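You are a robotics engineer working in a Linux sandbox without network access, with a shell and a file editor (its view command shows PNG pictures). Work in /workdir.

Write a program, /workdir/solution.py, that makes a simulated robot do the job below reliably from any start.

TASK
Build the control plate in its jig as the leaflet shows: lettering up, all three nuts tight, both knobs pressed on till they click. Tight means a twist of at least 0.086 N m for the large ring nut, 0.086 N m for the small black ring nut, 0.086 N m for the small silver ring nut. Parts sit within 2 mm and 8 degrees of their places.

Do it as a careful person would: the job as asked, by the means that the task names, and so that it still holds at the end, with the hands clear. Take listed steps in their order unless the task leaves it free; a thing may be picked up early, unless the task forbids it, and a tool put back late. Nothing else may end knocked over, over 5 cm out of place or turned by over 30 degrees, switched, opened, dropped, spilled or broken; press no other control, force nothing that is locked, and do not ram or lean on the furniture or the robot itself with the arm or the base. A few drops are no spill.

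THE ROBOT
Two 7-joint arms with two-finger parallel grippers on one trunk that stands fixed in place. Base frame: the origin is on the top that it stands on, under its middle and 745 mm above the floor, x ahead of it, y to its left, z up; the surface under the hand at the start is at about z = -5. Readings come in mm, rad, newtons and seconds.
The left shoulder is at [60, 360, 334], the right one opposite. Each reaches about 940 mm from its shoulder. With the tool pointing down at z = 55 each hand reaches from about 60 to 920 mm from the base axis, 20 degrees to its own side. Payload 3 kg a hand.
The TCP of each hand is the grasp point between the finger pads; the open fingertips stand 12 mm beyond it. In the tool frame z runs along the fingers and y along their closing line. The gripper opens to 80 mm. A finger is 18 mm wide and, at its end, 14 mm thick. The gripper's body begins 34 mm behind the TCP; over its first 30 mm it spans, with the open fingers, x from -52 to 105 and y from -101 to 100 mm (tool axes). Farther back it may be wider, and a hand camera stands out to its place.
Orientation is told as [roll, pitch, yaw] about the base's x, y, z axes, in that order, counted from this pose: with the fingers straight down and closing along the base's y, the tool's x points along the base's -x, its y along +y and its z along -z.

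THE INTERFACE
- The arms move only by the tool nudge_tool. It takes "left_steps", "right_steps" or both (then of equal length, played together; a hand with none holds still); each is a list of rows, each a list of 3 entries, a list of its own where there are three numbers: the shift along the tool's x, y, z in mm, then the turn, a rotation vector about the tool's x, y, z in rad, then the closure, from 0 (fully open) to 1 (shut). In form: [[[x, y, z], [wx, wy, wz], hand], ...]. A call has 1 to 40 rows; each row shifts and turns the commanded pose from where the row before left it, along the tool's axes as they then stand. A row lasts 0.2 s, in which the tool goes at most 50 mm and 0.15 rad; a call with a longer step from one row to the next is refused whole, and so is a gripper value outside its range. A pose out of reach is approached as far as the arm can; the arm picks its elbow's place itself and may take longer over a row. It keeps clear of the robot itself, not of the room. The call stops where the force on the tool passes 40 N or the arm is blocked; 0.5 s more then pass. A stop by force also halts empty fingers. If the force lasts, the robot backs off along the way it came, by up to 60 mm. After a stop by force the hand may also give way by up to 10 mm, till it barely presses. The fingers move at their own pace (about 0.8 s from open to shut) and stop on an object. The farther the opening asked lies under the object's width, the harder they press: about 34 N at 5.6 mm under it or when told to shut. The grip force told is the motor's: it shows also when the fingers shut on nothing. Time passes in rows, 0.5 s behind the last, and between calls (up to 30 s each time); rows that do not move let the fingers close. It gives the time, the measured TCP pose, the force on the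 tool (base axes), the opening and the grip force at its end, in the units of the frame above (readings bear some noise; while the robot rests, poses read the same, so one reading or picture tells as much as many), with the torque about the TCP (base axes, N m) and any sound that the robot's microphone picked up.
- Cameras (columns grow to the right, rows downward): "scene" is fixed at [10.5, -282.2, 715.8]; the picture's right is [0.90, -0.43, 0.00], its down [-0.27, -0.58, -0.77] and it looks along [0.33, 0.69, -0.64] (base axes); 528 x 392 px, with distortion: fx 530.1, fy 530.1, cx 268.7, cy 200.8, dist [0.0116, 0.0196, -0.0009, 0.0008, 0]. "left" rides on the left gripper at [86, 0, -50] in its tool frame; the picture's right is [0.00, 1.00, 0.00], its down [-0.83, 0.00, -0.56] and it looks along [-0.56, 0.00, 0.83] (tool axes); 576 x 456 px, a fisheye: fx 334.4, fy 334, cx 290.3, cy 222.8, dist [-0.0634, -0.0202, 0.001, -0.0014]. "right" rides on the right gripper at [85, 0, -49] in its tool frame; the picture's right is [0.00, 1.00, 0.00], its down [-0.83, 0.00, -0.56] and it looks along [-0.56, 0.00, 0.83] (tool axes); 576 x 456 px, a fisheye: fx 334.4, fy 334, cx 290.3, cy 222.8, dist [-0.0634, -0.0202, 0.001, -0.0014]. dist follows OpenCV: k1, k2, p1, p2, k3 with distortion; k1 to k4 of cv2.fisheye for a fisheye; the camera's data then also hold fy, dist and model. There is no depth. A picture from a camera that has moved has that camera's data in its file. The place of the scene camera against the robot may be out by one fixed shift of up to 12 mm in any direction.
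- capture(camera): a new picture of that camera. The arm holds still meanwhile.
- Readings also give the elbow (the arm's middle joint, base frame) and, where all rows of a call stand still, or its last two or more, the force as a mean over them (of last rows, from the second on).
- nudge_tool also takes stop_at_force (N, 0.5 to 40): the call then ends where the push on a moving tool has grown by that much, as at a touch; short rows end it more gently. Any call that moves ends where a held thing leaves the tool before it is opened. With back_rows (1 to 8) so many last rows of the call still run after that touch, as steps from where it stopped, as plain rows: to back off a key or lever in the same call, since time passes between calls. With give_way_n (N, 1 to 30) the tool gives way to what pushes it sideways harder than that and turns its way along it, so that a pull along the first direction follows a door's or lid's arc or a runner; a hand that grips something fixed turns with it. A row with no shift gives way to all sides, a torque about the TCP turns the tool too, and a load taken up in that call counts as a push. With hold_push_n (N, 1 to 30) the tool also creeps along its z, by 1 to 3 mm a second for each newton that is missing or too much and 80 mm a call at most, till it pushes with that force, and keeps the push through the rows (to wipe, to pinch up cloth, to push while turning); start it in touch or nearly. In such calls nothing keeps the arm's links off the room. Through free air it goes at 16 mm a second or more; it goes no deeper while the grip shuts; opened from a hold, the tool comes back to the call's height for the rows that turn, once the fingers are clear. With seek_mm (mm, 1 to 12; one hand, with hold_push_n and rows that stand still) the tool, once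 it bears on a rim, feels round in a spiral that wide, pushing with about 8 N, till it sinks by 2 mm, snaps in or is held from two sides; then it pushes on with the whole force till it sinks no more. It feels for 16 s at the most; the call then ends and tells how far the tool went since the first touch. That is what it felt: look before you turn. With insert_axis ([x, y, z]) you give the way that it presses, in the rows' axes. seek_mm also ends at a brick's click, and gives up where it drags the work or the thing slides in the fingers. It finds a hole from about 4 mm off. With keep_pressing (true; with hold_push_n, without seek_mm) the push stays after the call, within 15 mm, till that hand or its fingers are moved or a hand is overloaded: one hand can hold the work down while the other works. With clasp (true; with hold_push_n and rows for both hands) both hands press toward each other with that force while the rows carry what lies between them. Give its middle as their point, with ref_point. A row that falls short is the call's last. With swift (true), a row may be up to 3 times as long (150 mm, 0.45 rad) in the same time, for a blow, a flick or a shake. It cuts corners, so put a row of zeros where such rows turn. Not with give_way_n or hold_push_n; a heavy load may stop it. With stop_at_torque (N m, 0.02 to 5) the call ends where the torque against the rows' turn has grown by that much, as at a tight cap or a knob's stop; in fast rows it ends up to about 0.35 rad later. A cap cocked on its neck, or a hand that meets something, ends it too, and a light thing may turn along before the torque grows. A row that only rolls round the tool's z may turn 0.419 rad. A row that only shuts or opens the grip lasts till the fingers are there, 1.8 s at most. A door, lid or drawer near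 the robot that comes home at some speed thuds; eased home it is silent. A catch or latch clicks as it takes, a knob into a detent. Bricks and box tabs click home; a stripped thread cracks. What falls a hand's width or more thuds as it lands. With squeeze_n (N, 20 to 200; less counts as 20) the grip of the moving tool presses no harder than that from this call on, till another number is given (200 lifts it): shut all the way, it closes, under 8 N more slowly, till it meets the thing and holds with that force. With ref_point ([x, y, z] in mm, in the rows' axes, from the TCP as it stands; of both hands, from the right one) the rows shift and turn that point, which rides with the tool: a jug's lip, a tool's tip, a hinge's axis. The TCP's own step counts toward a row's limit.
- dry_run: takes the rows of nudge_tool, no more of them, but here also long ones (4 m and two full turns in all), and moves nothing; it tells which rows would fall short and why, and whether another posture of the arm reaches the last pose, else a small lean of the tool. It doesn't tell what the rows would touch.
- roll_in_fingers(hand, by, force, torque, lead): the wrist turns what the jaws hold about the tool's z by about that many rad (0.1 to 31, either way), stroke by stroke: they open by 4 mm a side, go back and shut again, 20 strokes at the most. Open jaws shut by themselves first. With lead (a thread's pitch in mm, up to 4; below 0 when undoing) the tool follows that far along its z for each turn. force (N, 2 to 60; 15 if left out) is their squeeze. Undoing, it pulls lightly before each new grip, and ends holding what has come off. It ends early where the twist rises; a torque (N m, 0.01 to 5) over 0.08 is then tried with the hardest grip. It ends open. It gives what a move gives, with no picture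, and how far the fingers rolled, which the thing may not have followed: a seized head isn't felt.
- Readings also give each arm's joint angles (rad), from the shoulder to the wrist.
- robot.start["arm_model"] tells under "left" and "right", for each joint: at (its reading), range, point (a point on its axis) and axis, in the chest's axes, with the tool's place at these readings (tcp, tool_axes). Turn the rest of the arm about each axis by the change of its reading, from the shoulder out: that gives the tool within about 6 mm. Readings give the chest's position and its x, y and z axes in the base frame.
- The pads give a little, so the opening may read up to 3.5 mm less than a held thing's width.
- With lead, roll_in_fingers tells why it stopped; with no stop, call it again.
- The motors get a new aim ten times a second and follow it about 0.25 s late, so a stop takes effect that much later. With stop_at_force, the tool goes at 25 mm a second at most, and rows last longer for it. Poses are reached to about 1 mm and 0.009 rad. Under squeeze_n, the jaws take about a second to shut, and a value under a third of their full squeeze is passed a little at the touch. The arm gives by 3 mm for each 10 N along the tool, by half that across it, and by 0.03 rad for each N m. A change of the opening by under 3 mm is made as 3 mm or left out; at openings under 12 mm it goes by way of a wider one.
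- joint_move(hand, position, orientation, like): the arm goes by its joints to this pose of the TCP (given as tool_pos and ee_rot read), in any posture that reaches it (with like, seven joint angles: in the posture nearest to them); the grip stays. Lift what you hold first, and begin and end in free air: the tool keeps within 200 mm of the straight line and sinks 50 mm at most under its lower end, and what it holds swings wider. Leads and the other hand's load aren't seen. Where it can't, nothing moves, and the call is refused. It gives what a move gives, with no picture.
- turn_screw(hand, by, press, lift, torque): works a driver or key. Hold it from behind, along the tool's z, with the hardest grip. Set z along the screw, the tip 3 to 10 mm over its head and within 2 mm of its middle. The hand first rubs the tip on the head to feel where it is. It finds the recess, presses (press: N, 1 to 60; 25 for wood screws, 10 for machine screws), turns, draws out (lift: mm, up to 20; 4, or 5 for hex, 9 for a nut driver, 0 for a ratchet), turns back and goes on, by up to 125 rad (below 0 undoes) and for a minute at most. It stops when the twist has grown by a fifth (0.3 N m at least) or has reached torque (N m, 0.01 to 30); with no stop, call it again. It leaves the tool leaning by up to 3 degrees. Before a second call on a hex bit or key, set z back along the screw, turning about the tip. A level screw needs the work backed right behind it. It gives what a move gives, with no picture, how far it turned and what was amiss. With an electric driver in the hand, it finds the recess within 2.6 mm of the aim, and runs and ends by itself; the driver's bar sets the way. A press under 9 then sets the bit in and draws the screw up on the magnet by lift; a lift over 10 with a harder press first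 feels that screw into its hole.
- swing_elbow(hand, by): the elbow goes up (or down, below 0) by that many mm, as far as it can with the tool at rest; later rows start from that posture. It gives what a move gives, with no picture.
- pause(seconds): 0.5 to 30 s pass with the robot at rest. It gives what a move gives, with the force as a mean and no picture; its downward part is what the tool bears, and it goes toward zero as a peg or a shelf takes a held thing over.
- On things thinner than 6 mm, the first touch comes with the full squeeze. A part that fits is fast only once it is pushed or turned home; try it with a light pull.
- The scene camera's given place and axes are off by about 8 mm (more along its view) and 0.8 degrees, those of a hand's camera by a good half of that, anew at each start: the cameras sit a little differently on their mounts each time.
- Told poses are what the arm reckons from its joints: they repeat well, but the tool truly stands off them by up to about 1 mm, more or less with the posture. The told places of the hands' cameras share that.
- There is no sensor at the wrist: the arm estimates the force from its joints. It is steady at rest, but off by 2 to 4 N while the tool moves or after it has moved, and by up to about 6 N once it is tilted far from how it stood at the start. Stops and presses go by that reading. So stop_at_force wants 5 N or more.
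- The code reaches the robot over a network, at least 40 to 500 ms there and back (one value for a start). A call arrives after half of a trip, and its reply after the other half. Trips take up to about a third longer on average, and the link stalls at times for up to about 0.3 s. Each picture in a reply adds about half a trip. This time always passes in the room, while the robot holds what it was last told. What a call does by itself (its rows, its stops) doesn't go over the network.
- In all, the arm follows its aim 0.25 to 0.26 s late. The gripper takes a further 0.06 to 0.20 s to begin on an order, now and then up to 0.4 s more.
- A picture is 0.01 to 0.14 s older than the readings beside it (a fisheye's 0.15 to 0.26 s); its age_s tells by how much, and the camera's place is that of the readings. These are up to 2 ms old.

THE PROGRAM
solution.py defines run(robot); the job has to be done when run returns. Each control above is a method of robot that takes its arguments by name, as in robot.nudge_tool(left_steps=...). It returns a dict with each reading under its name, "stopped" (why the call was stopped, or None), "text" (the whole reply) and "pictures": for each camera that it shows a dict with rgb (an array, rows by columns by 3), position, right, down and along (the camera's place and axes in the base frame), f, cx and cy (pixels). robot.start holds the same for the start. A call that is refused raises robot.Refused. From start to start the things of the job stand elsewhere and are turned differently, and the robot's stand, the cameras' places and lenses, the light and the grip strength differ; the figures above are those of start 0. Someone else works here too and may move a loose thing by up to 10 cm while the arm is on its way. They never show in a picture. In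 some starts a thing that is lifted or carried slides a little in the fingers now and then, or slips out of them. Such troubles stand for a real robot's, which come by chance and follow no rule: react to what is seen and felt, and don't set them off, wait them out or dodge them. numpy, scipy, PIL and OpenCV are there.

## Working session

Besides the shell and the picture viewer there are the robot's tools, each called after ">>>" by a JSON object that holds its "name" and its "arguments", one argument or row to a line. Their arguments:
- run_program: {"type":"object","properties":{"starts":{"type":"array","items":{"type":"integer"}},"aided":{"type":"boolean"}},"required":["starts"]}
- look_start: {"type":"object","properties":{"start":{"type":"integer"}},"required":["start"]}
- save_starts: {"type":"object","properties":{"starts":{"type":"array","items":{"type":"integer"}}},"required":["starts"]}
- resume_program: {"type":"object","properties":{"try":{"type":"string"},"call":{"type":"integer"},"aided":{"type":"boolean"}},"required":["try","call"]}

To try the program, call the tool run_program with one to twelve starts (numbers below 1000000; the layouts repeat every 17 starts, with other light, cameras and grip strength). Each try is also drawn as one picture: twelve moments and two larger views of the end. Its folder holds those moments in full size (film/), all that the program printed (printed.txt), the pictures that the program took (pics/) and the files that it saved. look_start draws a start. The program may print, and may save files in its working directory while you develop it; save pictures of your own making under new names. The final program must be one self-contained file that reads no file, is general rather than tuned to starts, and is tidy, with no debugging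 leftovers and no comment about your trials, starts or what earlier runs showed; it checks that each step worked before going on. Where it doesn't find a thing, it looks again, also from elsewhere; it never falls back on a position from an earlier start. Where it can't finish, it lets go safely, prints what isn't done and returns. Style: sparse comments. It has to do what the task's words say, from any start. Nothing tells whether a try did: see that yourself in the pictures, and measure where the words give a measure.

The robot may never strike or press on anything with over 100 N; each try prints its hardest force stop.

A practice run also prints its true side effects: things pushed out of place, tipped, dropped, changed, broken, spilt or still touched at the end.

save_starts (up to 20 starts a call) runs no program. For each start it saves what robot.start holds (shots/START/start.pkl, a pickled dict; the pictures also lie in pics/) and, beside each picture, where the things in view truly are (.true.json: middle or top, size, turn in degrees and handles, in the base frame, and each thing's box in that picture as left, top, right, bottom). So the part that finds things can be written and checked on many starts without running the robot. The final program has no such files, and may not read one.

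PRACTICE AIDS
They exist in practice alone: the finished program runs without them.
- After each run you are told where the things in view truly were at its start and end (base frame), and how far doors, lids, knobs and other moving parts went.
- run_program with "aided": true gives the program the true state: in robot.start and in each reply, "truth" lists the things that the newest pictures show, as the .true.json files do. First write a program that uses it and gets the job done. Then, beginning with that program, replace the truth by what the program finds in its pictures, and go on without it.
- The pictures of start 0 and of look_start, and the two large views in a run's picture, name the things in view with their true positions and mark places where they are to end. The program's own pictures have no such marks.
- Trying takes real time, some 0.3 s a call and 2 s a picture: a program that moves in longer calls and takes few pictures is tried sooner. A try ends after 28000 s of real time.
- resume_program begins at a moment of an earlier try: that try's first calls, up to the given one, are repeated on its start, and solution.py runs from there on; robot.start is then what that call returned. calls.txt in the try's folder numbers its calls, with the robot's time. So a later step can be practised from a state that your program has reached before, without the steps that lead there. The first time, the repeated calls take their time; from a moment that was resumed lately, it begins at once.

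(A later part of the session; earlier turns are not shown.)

View /workdir/runs/045_start209/film.png

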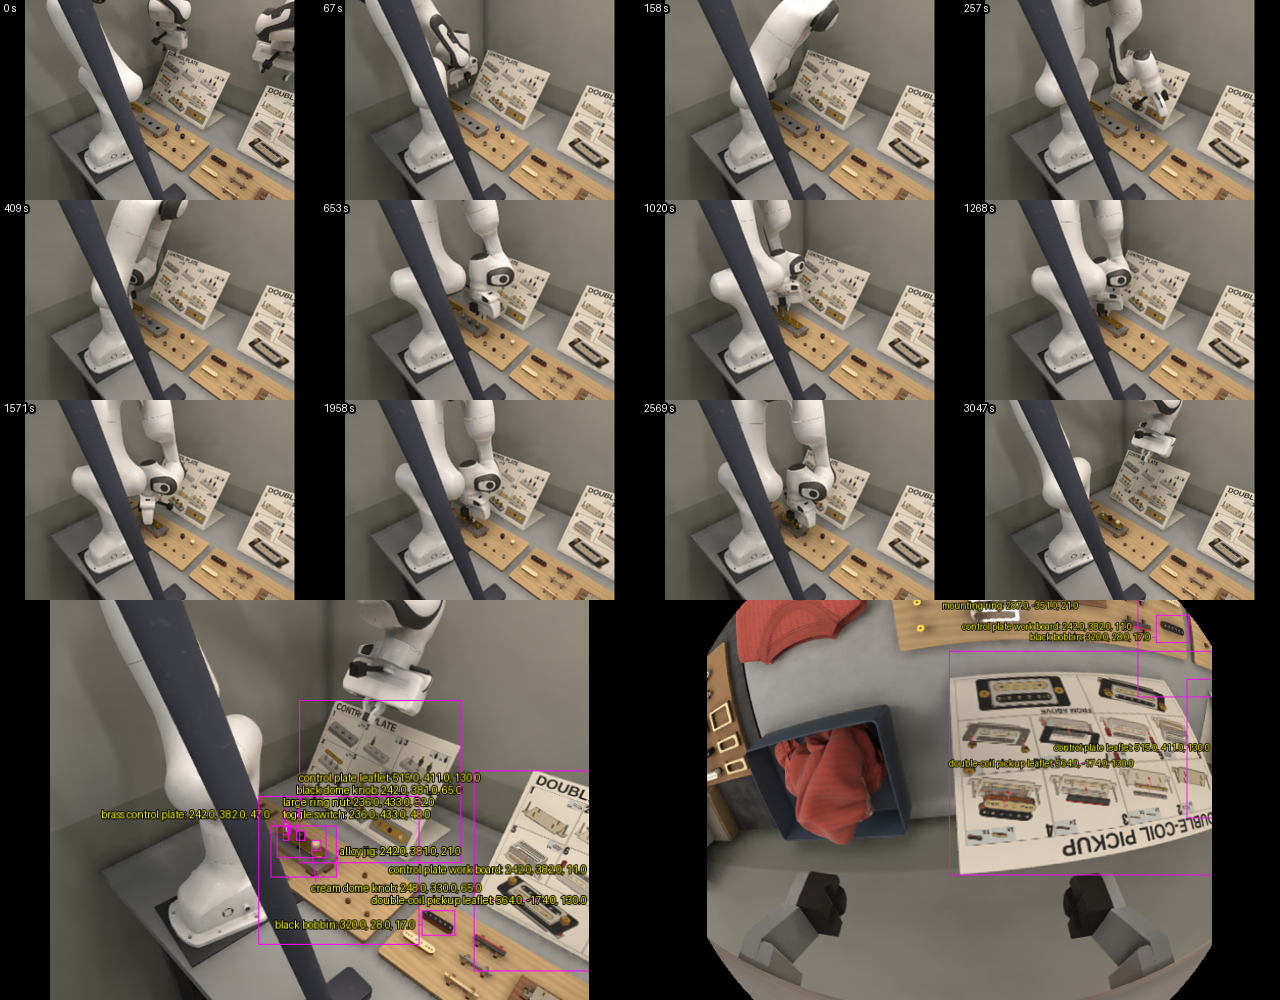

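```bash
cd /workdir && cp -r src tmp/src_045 && cat src/p1.py src/p2.py
```

```text
"""Builds the control plate in its jig with the left arm and its hand camera. Units: mm, rad, N."""
from collections import namedtuple
from contextlib import suppress
from copy import copy
from functools import lru_cache
from itertools import chain, islice, product, takewhile
from operator import itemgetter

import cv2
import numpy as np
from scipy import ndimage
from scipy.sparse.csgraph import dijkstra
from scipy.spatial.distance import cdist
from scipy.spatial.transform import Rotation

PI = np.pi
norm = np.linalg.norm
first, second = itemgetter(0), itemgetter(1)


class Trouble(Exception):
    """A step did not work."""


class Lost(Trouble):
    """A step did not work, and trying again will not help."""


class OutOfReach(Trouble):
    """The arm cannot make a planned move."""


# ---------------------------------------------------------------- geometry

def rot(vector):
    return Rotation.from_rotvec(vector).as_matrix()


def rotvec(R):
    return Rotation.from_matrix(R).as_rotvec()


def rz(a):
    c, s, o = np.cos(a), np.sin(a), np.zeros(np.shape(a))
    return np.stack([c, -s, o, s, c, o, o, o, o + 1], -1).reshape(o.shape + (3, 3))


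def ry(a):
    c, s, o = np.cos(a), np.sin(a), np.zeros(np.shape(a))
    return np.stack([c, o, s, o, o + 1, o, -s, o, c], -1).reshape(o.shape + (3, 3))


def wrap(a, period=2 * PI):
    return (a + period / 2) % period - period / 2


def unit(v):
    return v / (norm(v, axis=-1, keepdims=True) + 1e-12)


def grid(*axes):
    return np.stack(np.meshgrid(*axes, indexing="ij"), -1).reshape(-1, len(axes)).astype(float)


def downward(yaw, lean=0.0):
    """Tool axes with the fingers down; a lean above 0 raises the camera's side."""
    return rz(yaw) @ ry(lean) @ np.diag([-1.0, 1.0, -1.0])


class Pose:
    def __init__(self, p=(0, 0, 0), R=None):
        self.p = np.array(p, float)
        self.R = np.eye(3) if R is None else R

    def __call__(self, points):
        return np.asarray(points, float) @ self.R.T + self.p

    def __matmul__(self, other):
        return Pose(self(other.p), self.R @ other.R)

    @property
    def inv(self):
        return Pose(-self.p @ self.R, self.R.T)

    @property
    def yaw(self):
        return np.arctan2(self.R[1, 0], self.R[0, 0])

    @property
    def tilt(self):
        return np.arccos(np.clip(self.R[2, 2], -1, 1))

    def moved(self, shift, turn=(0, 0, 0)):
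        return Pose(self.p + shift, rot(turn) @ self.R)

    def toward(self, other, share):
        return self.moved(share * (other.p - self.p), share * rotvec(other.R @ self.R.T))

    def apart(self, other):
        return max(norm(other.p - self.p), 80 * norm(rotvec(other.R @ self.R.T)))

    def raised(self, height):
        return self.moved([0, 0, height])


# ---------------------------------------------------------------- the arm's shape and postures

SHOULDER = np.array([60.0, 360.0, 334.0])
UPPER_ARM, FOREARM, WRIST = np.array([[82.5, 0, 316], [-82.5, 0, 384], [-88, 0, 207]])
LIMITS = np.array([[-2.862, -1.727, -2.862, 0.105, -2.862, -0.575, -3.647],
                   [2.862, 1.727, 2.862, 3.036, 2.862, 3.124, 2.076]])
WEIGHTS = np.array([1, 4, 1, 4, 4, 4, 4])
# Balls that cover the links: link, centre in the link's frame, radius.
BALLS = np.array([
    [0, 0, 0, -290, 70], [0, -60, 0, -284, 90], [0, 0, 0, -240, 69], [0, 0, 0, -195, 69],
    [1, 0, 65, 0, 64], [1, 0, 50, -50, 58], [1, 0, 15, -110, 57], [1, 0, 0, -170, 57],
    [2, 0, -65, 0, 64], [2, 0, 0, 0, 60], [2, 0, -50, 50, 58], [2, 0, -15, 110, 57], [2, 0, 0, 170, 57],
    [3, -82, 0, -90, 58], [3, 0, -60, 0, 66], [4, 0, 60, 0, 66], [4, -82, 0, 90, 58],
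    [5, 0, 0, -220, 58], [5, 0, -50, -170, 48], [5, 0, -75, -85, 60], [5, 0, -76, 0, 63],
    [6, 0, 0, 0, 54], [6, -88, 0, -42, 52], [6, -88, 0, 15, 48],
    [7, 0, 0, -130, 47], [7, 0, 58, -125, 32], [7, -34, 0, -56, 22], [7, 55, 0, -75, 15],
    [7, 94, -10, -64, 12], [7, 94, 10, -64, 12], *[[7, 0, y, z, 31] for y in (-72, -36, 0, 36, 72) for z in (-60, -90)]], float)
LINK, RADII = BALLS[:, 0].astype(int), BALLS[:, 4]
# Straight moves may come a little nearer to the robot itself than joint moves.
JOINT_SPARE, NUDGE_SPARE, ROOM_SPARE = 1.0, -4.0, 8.0


def link_frames(q):
    """Axes and origins of the base and the seven links, for each row of joint angles."""
    R = [np.tile(np.eye(3), (len(q), 1, 1))]
    for i in range(7):
        R.append(R[-1] @ (ry(q[:, i]) if i % 2 else rz(-q[:, i])))
    shoulder = np.tile(SHOULDER, (len(q), 1))
    elbow = shoulder + R[3] @ UPPER_ARM
    wrist = elbow + R[4] @ FOREARM
    tcp = wrist + R[6] @ WRIST
    return np.stack(R, 1), np.stack([shoulder] * 3 + [elbow] * 2 + [wrist] * 2 + [tcp], 1)


def tool_at(q):
    R, P = link_frames(q[None])
    return Pose(P[0, 7], R[0, 7])


def postures(pose):
    """All joint angles that reach a tool pose, evenly sampled."""
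    q7 = np.linspace(*LIMITS[:, 6], 700)
    R6 = pose.R @ rz(q7)
    v = SHOULDER - pose.p + R6 @ WRIST
    a, b = norm(UPPER_ARM), norm(FOREARM)
    found = []
    with np.errstate(invalid="ignore"):
        q4 = np.arccos(((v ** 2).sum(1) - a * a - b * b) / (2 * a * b)) + np.arccos(UPPER_ARM @ FOREARM / a / b)
        v4 = -ry(-q4) @ UPPER_ARM - FOREARM
        v6 = np.einsum("nij,ni->nj", R6, v)
        for side in (1, -1):
            q6 = wrap(side * np.arccos(v4[:, 2] / np.hypot(v6[:, 0], v6[:, 2])) - np.arctan2(v6[:, 0], v6[:, 2]))
            v5 = np.einsum("nij,nj->ni", ry(q6), v6)
            q5 = wrap(np.arctan2(v5[:, 1], v5[:, 0]) - np.arctan2(v4[:, 1], v4[:, 0]))
            R3 = R6 @ (ry(q4) @ rz(-q5) @ ry(q6)).transpose(0, 2, 1)
            for s in (1, -1):
                found.append(np.stack([-np.arctan2(s * R3[:, 1, 2], s * R3[:, 0, 2]), s * np.arccos(R3[:, 2, 2]),
                                       -np.arctan2(s * R3[:, 2, 1], -s * R3[:, 2, 0]), q4, q5, q6, q7], 1))
    q = np.vstack(found)
    q = q[((q > LIMITS[0]) & (q < LIMITS[1])).all(1)]
    run = np.cumsum(np.sqrt(np.diff(q, axis=0, prepend=q[:1]) ** 2 @ WEIGHTS))
    return q[np.unique(run // 0.2, return_index=True)[1]]


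def ball_centres(q):
    R, P = link_frames(q)
    return P[:, LINK] + np.einsum("nkij,kj->nki", R[:, LINK], BALLS[:, 1:4])


def self_gaps(q):
    """Room to spare beyond the distance that the robot keeps from itself, at the forearm and at the hand."""
    c, near, far = ball_centres(q), LINK <= 2, LINK >= 5
    gaps = (norm(c[:, near, None] - c[:, None, far], axis=-1) - RADII[near, None] - RADII[far]).min(1)
    return gaps[:, LINK[far] < 7].min(1) - 20, gaps[:, LINK[far] == 7].min(1) - 42


def self_clearance(q):
    return np.minimum(*self_gaps(q))


def jacobian(R, P):
    axes = np.stack([R[:, i + 1, :, 1] if i % 2 else -R[:, i + 1, :, 2] for i in range(7)], 1)
    return np.concatenate([np.cross(axes, P[:, 7:] - P[:, [0, 0, 0, 3, 5, 5, 7]]) / 300, axes], 2)


def drift(q, start, goal):
    """The postures that the arm takes by itself on a straight move, and whether they get there."""
    count = 2 + int(start.apart(goal) / 10)
    path = [q]
    for share in np.r_[1:count + 1, count, count] / count:
        pose, (R, P), step = start.toward(goal, share), link_frames(path[-1]), 0
        error = np.c_[(pose.p - P[:, 7]) / 300, rotvec(pose.R @ R[:, 7].transpose(0, 2, 1))]
        J = jacobian(R, P)
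        for _ in range(2):
            step = (J @ np.linalg.solve(J.transpose(0, 2, 1) @ J + 1e-4 * np.eye(6), error[..., None]))[..., 0]
            J = J * ((path[-1] + step > LIMITS[0]) & (path[-1] + step < LIMITS[1]))[..., None]
        path.append(np.clip(path[-1] + step, *LIMITS))
    return path, (norm(error, axis=1) < 0.003) & (np.abs(np.diff(path, axis=0)).max((0, 2)) < 0.5)


def hops(a, b):
    """The costs of the small changes of posture from each of a to each of b; infinite for large ones."""
    gap = (a[:, None] - b) ** 2 @ WEIGHTS
    return np.where(gap < 0.6, 2.5 * gap + 0.4, np.inf)


def swings(q):
    return hops(q, q) + np.where(self_clearance(q) < JOINT_SPARE, np.inf, 0)


def hand_points(opening):
    """Points on the fingers and a little outside the gripper's body and its fittings, in the tool frame."""
    profile = [(0, 12), (7, 12), (14, 12), (0, 3), (15, 3), (0, -6), (16, -6), (8, -16), (22, -16), (27, -26)]
    fingers = [(x, s * (opening / 2 + y), z) for x in (-9, 0, 9) for s in (-1, 1) for y, z in profile]
    span = np.linspace(-104, 104, 15)
    return np.vstack([fingers, grid([-22, 0, 22], span, [-31]), grid([-34, 34], span, [-62, -95]),
                      grid([-55, -38], [-18, 0, 18], [-34, -54, -74]), grid([72, 90, 107], [-15, 0, 15], [-37, -64])])


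class Room:
    """Boxes that the arm keeps clear of. The hand travels above ceiling; daring is taken off the arm's margins."""

    def __init__(self):
        self.boxes, self.ceiling, self.daring = {}, 270.0, 0
        self.add("mast", Pose([0, 0, 0], ry(-0.18)), [-30, -35, 0], [30, 35, 1000])
        self.add("mast foot", Pose(), [-70, -60, -20], [70, 60, 110])

    def add(self, name, pose, low, high):
        low, high = np.array(low, float), np.array(high, float)
        self.boxes[name] = (pose((low + high) / 2), pose.R, (high - low) / 2)

    def place(self, part, pose):
        corners = part.shape.corners
        for piece, points in (("body", corners[corners[:, 2] < 25]), ("stem", corners[corners[:, 2] >= 25])):
            self.boxes.pop((part.name, piece), None)
            if pose is not None and len(points):
                self.add((part.name, piece), pose, points.min(0) * [1, 1, 0], points.max(0))

    def distance(self, points, far=50.0):
        """How far each point is from the nearest box, up to far."""
        least, flat = np.full(points.shape[:-1], far), points.reshape(-1, 3)
        low, high = flat.min(0) - far, flat.max(0) + far
        centres, axes, halves = map(np.array, zip(*self.boxes.values()))
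        reach = (np.abs(axes) * halves[:, None]).sum(2)
        for i in np.flatnonzero(((centres + reach > low) & (centres - reach < high)).all(1)):
            d = np.abs((points - centres[i]) @ axes[i]) - halves[i]
            least = np.minimum(least, norm(np.maximum(d, 0), axis=-1) + np.minimum(d.max(-1), 0))
        return least

    def clear(self, points, poses, margin):
        """Whether points of the tool stay clear on the straight way through the poses."""
        places = [pose(points) for pose in poses]
        swept = [np.linspace(a, b, 2 + int(norm(b[0] - a[0]) / 9))[1:] for a, b in zip(places, places[1:])]
        return all(self.distance(p, margin + 1.0).min() >= margin for p in places[:1] + swept)

    def arm_clearance(self, q):
        links = (LINK >= 3) & (RADII > 31)
        return (self.distance(ball_centres(q)[:, links], 120.0) - RADII[links]).min(1)

    def strain(self, q, spare):
        """How awkward each posture is: near joint limits, itself, the room or a singularity."""
        def lack(value, enough):
            return np.maximum(0, 1 - value / enough) ** 2
        slack = np.minimum(q - LIMITS[0], LIMITS[1] - q)
        R, P = link_frames(q)
        elbow, dexterity = P[:, 3] - SHOULDER, np.linalg.svd(jacobian(R, P), compute_uv=False)[:, -1]
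        (forearm, hand), free = self_gaps(q), self.arm_clearance(q)
        barred = (forearm < spare) | (np.minimum(hand - spare, free - ROOM_SPARE) < -self.daring)
        return (2 * lack(slack, np.array([.5, .4, .5, .25, .5, .4, .6])).sum(1) + 4 * lack(slack, 0.06).sum(1)
                + 4 * lack(hand, 40) + lack(hand, 4) + 3 * lack(forearm, 38) + lack(forearm, 4) + 6 * lack(free, 45)
                + 3 * lack(dexterity, 0.3) + (elbow[:, 1] / 300) ** 2 + ((326 - elbow[:, 2]) / 300) ** 2
                + np.where(barred, np.inf, 0))

    def effort(self, pose, spare=NUDGE_SPARE):
        q = postures(pose)
        return self.strain(q, spare).min() if len(q) else np.inf

    @lru_cache(300)
    def outlook(self, *poses):
        """The clear postures for the first pose, and what it costs to go on from each through the later poses."""
        q = postures(poses[0])
        cost = self.strain(q, NUDGE_SPARE) if len(q) else np.zeros(0)
        q, cost = q[cost < np.inf], cost[cost < np.inf]
        return q, cost + self.onward(q, *poses)

    def onward(self, q, here, *poses):
        if not poses or not len(q):
            return np.zeros(len(q))
        if here.apart(poses[0]) > 35:
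            poses = here.toward(poses[0], 1 / (1 + here.apart(poses[0]) // 35)), *poses
        later, cost = self.outlook(*poses)
        if np.isinf(cost).all():
            return np.full(len(q), np.inf)
        cost = (dijkstra(swings(later)) + cost).min(1)
        path, arrived = drift(q, here, poses[0])
        arrived &= self.strain(path[-1], NUDGE_SPARE) < np.inf
        return (hops(np.where(arrived[:, None], path[-1], q), later) + cost).min(1) + 8 * ~arrived

    def ways_out(self, pose, points):
        """Ways of two straight legs from a pose up to where a joint move may begin or end."""
        rise = max(0, self.ceiling + 24 - pose(points)[:, 2].min())
        margin = min(0, self.distance(pose(points)).min() - 0.1)
        outward = unit((pose.p - SHOULDER) * [1, 1, 0])
        for shift in (0, 15, 30, -25, 50, -50, 80, 110):
            gate = pose.raised(rise).moved(shift * outward)
            if self.clear(points, [gate], 13) and self.effort(gate, 5) < np.inf:
                for knee in (pose.raised(rise * share) for share in (1, 0.5, 0.2, 0.05)):
                    if self.clear(points, [pose, knee, gate], margin) and self.effort(knee) < np.inf:
                        yield knee, gate

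    def ways_in(self, points, *poses):
        """The ways down to the first pose on which some posture leads on through all of them."""
        return ((knee, gate) for knee, gate in self.ways_out(poses[0], points)
                if self.outlook(gate, knee, *poses)[1].min(initial=np.inf) < np.inf)

    def low_ways(self, start, end, points):
        """Ways between two poses in short legs that stay just above the work, each with a cost for its detour."""
        swing = rotvec(end.R @ start.R.T)
        outward = unit(((start.p + end.p) / 2 - SHOULDER) * [1, 1, 0])
        turns = [swing] + [swing - 2 * PI * unit(swing)] * bool(abs(swing[2]) > 1.2 and abs(unit(swing)[2]) > 0.99)
        for bow, (early, late), turn in product((0, 40, -40, 90), ((0, 1), (0.45, 1), (0.3, 0.7)), turns):
            t = np.linspace(0, 1, 101)
            p = start.p + np.outer(t, end.p - start.p) * [1, 1, 0] + np.outer(np.sin(PI * t), bow * outward)
            share = np.clip((t - early) / (late - early), 0, 1)
            run = np.r_[0, np.cumsum(np.hypot(norm(np.diff(p, axis=0), axis=1) / 50, np.diff(share) * norm(turn) / 0.5))]
            stops = np.searchsorted(run, np.linspace(0, run[-1], 2 + int(run[-1])))
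            poses = [Pose(p[i], rot(turn * share[i]) @ start.R) for i in stops]
            rises = [next((rise for rise in range(0, 120, 7) if self.clear(points, [a.raised(rise), b.raised(rise)], 9)), None)
                     for a, b in zip(poses, poses[1:])]
            if None not in rises:
                rises = np.maximum.accumulate(rises + [end.p[2] - start.p[2]])
                yield abs(bow) / 60 + early + 0.3 * norm(turn), [pose.raised(rise) for pose, rise in zip(poses, rises)]


# ---------------------------------------------------------------- moving

NOTHING = np.zeros((0, 3))


def rows_between(start, goal, closure, step, turn=0.13):
    w = rotvec(start.R.T @ goal.R)
    n = int(np.clip(np.ceil(max(norm(goal.p - start.p) / step, norm(w) / turn)), 1, 40))
    return [[((goal.p - start.p) / n @ start.R @ rot(w * i / n)).tolist(), (w / n).tolist(), closure]
            for i in range(n)]


def told_pose(reply, hand):
    return Pose(reply[hand + "_tool_pos"], Rotation.from_euler("xyz", reply[hand + "_ee_rot"]).as_matrix() @ downward(0))


def trail(before, node):
    """The nodes on a shortest way, without the first."""
    return trail(before, before[node]) + [node] if before[node] >= 0 else []


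class Arm:
    def __init__(self, robot, room):
        self.robot, self.room = robot, room
        self.closure = float(np.clip(1 - robot.start["left_opening"] / 80, 0, 1))
        self.load, self.taken_at = NOTHING, None
        self.sounds, self.bumps = "", np.zeros((0, 7))
        self.note(robot.start)

    def note(self, reply, goal=None):
        """Takes over the readings. Rows add to the commanded pose, so that is tracked as the aim."""
        slipped = len(self.load) and abs(reply["left_opening"] - self.opening) > 1.8
        self.pose = told_pose(reply, "left")
        self.q = np.array(reply["left_joint angles"])
        self.opening = reply["left_opening"]
        self.sounds += str(reply.get("heard") or "")
        self.aim = self.pose
        if goal is not None and not reply["stopped"] and norm(goal.p - self.pose.p) < 2:
            self.aim = goal.toward(self.pose, 0.4)
        if slipped:
            raise Trouble("a part slipped in the fingers")
        return reply["stopped"] or ""

    @property
    def points(self):
        return np.vstack([hand_points(self.opening), self.load])

    def nudge(self, rows, goal=None, **options):
        return self.note(self.robot.nudge_tool(left_steps=rows, **options), goal)

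    def still(self, count=1):
        return [[[0, 0, 0], [0, 0, 0], self.closure]] * count

    def jaws(self, opening, squeeze=200):
        self.closure = float(1 - opening / 80)
        self.nudge(self.still(2), self.aim, squeeze_n=squeeze)

    def joint_move(self, q, splits=3):
        before, goal = self.q, tool_at(q)
        try:
            reply = self.robot.joint_move(hand="left", position=goal.p.tolist(), like=q.tolist(),
                                          orientation=Rotation.from_matrix(goal.R @ downward(0)).as_euler("xyz").tolist())
        except self.robot.Refused:
            # With a load the robot refuses ways that tilt the tool much, but takes them in halves.
            return splits > 0 and self.joint_move((self.q + q) / 2, splits - 1) and self.joint_move(q, splits - 1)
        stopped = self.note(reply, goal)
        if stopped and "robot's body" not in stopped:
            self.bumps = np.vstack([self.bumps, self.q + 0.25 * unit(q - before)])
            if splits:
                self.joint_move(before, 0)
            raise Trouble("the arm was stopped")
        return not stopped

    def margins(self, q):
        """For each posture, the room to spare at the robot itself, round the arm, round the hand, under it, and
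        to where the arm was once stopped."""
        R, P = link_frames(q)
        points = self.points @ R[:, 7].transpose(0, 2, 1) + P[:, 7:]
        return np.stack([self_clearance(q), self.room.arm_clearance(q), self.room.distance(points, 30.0).min(1),
                         points[..., 2].min(1) - self.room.ceiling,
                         100 * norm(q[:, None] - self.bumps, axis=-1).min(1, initial=1)], 1)

    def prospect(self, poses):
        """The cost of going from here through the poses, and the postures to swing the elbow through first."""
        q, cost = self.room.outlook(self.aim, *poses)
        now = np.minimum(self.room.strain(self.q[None], NUDGE_SPARE), 20) + self.room.onward(self.q[None], self.aim, *poses)
        q, cost = np.vstack([self.q, q]), np.r_[now, cost]
        swing, before = dijkstra(swings(q), indices=0, return_predecessors=True)
        return (swing + cost).min(), q[trail(before, (swing + cost).argmin())]

    def swivel(self, poses):
        """Swings the elbow, with the tool at rest, to suit the way ahead."""
        for q in self.prospect(poses)[1]:
            if not self.joint_move(q, 0):
                break

    def suits(self, goal):
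        """Whether the postures that the arm takes by itself get it straight to a pose."""
        path, arrived = drift(self.q[None], self.aim, goal)
        spare = np.c_[self_gaps(np.vstack(path))[0] - NUDGE_SPARE, self.room.arm_clearance(np.vstack(path)) - 4]
        return (arrived[0] and (spare >= np.minimum(0, spare[0]) - 2).all() and "fall short" not in
                self.robot.dry_run(left_steps=rows_between(self.aim, goal, self.closure, 12))["text"])

    def straight(self, poses, step, force):
        """Goes to the first pose, by halves where the elbow has to be swung on the way; tells whether it touched."""
        goal = poses[0]
        if not self.suits(goal):
            self.swivel(poses)
            if not self.suits(goal):
                if self.aim.apart(goal) < 7:
                    raise OutOfReach("a straight move is out of reach")
                return self.straight([self.aim.toward(goal, 0.5), *poses], step, force) or self.straight(poses, step, force)
        stopped = self.nudge(rows_between(self.aim, goal, self.closure, step), goal, stop_at_force=force)
        if "blocked" in stopped or (not stopped and self.pose.apart(goal) > 3.2):
            raise OutOfReach("a straight move fell short")
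        return bool(stopped)

    def line(self, goal, tolerance=1.5):
        """Goes straight through free air."""
        if self.aim.apart(goal) > tolerance and self.straight([goal], 4, 12):
            raise Trouble("a straight move was stopped")

    def feel(self, goal, force=7):
        """Creeps toward a pose; tells whether something was touched."""
        return self.straight([goal], 1.2, force)

    def follow(self, way, later=()):
        self.swivel([*way, *later])
        for i, pose in enumerate(way, 1):
            if self.aim.apart(pose) > 1.5:
                self.line(pose)
                self.swivel([*way[i:], *later])

    def route(self, goal, rng, direct):
        """Joint waypoints to a posture in short, clear legs, from two trees that grow toward each other."""
        need = np.minimum(self.margins(np.array([self.q, goal])).min(0) - [1, 2, 1, 1, 1], [6, 20, 18, 16, 50])

        def steps(a, b, size):
            return np.linspace(a, b, 2 + int(np.abs(a - b).max() / size))[1:]

        def clear(a, b):
            return all((self.margins(steps(a, b, size)) >= need).all() for size in (0.25, 0.04))

        def shortened(a, *way):
            n = next(n for n in reversed(range(len(way))) if not n or (direct and clear(a, way[n])))
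            return [*steps(a, way[n], 1.2), *(shortened(*way[n:]) if way[n + 1:] else [])]

        trees = [[[self.q]], [[goal]]]
        for growth in range(25):
            tips = [np.array([branch[-1] for branch in tree]) for tree in trees]
            gaps = cdist(*tips) * rng.uniform(1, 1.3, [len(tree) for tree in trees])
            for i, k in zip(*np.unravel_index(np.argsort(gaps, None)[:20 * (direct or growth > 1)], gaps.shape)):
                if clear(tips[0][i], tips[1][k]):
                    return shortened(*trees[0][i], *trees[1][k][::-1])
            for tree, own, other in zip(trees, tips, tips[::-1]):
                aims = np.clip(rng.choice(other, 80) + rng.normal(size=(80, 7)) * rng.uniform(0, 3, (80, 1)), *LIMITS)
                near = cdist(aims, own).argmin(1)
                shoots = np.linspace(own[near], own[near] + 0.3 * unit(aims - own[near]), 7)[1:].clip(*LIMITS)
                good = (self.margins(shoots.reshape(-1, 7)) >= need).reshape(6, 80, -1).all((0, 2))
                tree += [tree[i] + [tip] for i, tip in zip(near[good], shoots[-1, good])]
        return []

    def travel(self, *poses):
        """Goes round all obstacles to the first pose, in a posture that suits the later ones too."""
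        rng, tried = np.random.default_rng(0), []
        options, cost = self.room.outlook(*poses)
        cost = cost / len(poses) + 0.07 * ((options - self.q) ** 2).sum(1)
        cost[self_clearance(options) < JOINT_SPARE] = np.inf
        for q in options[np.argsort(cost)[:np.isfinite(cost).sum()]]:
            if any(np.abs(q - other).max() < 0.3 for other in tried) or len(tried) > 4:
                continue
            tried.append(q)
            for direct in (True, False):
                route = self.route(q, rng, direct)
                if not route:
                    break
                if all(self.joint_move(via) for via in route):
                    return True
        return False

    def leave(self):
        """Rises to the height of travel, as far as the arm can."""
        if (self.margins(self.q[None]) < [JOINT_SPARE, -np.inf, 13, 14, 0]).any():
            up = [self.aim.raised(max(0, self.room.ceiling + 24 - self.aim(self.points)[:, 2].min()))]
            ways = islice(self.room.ways_out(self.aim, self.points), 12)
            with suppress(OutOfReach):
                self.follow(next((way for way in ways if self.prospect(way)[0] < np.inf), up))

    def visit(self, pose, *later, opening=None):
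        """Comes down to a pose from above the work, in a posture that suits the later poses too."""
        self.leave()
        if len(self.load) and (self.margins(self.q[None])[0, 2:4] < 0).all():
            raise OutOfReach("the arm cannot lift its load clear")
        opening = self.opening if opening is None else opening
        if opening < self.opening - 3:
            self.jaws(opening)
        for knee, gate in islice(self.room.ways_in(np.vstack([hand_points(opening), self.load]), pose, *later), 0, 9, 4):
            if self.travel(gate, knee, pose, *later):
                if opening > self.opening + 3:
                    self.jaws(opening)
                return self.follow([knee, pose], later)
        raise OutOfReach("the arm finds no way to %s" % pose.p.round())

    def low_way(self, start, later, points):
        """The low way from a pose to the later ones that suits the arm best; empty if there is none."""
        def cost(poses):
            return self.prospect(poses)[0] if start is self.aim else self.room.outlook(*poses)[1].min(initial=np.inf)
        options = ((detour + cost(way + later) / 8, way) for detour, way in self.room.low_ways(start, later[0], points))
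        return min(islice((o for o in options if o[0] < np.inf), 5), key=first, default=(0, []))[1]

    def bring(self, pose, *later):
        """Goes low and slowly; goes over the top where that cannot be done."""
        way = self.low_way(self.aim, [pose, *later], self.points)
        with suppress(OutOfReach):
            if way:
                return self.follow(way + [pose], later)
        return self.visit(pose, *later)
```

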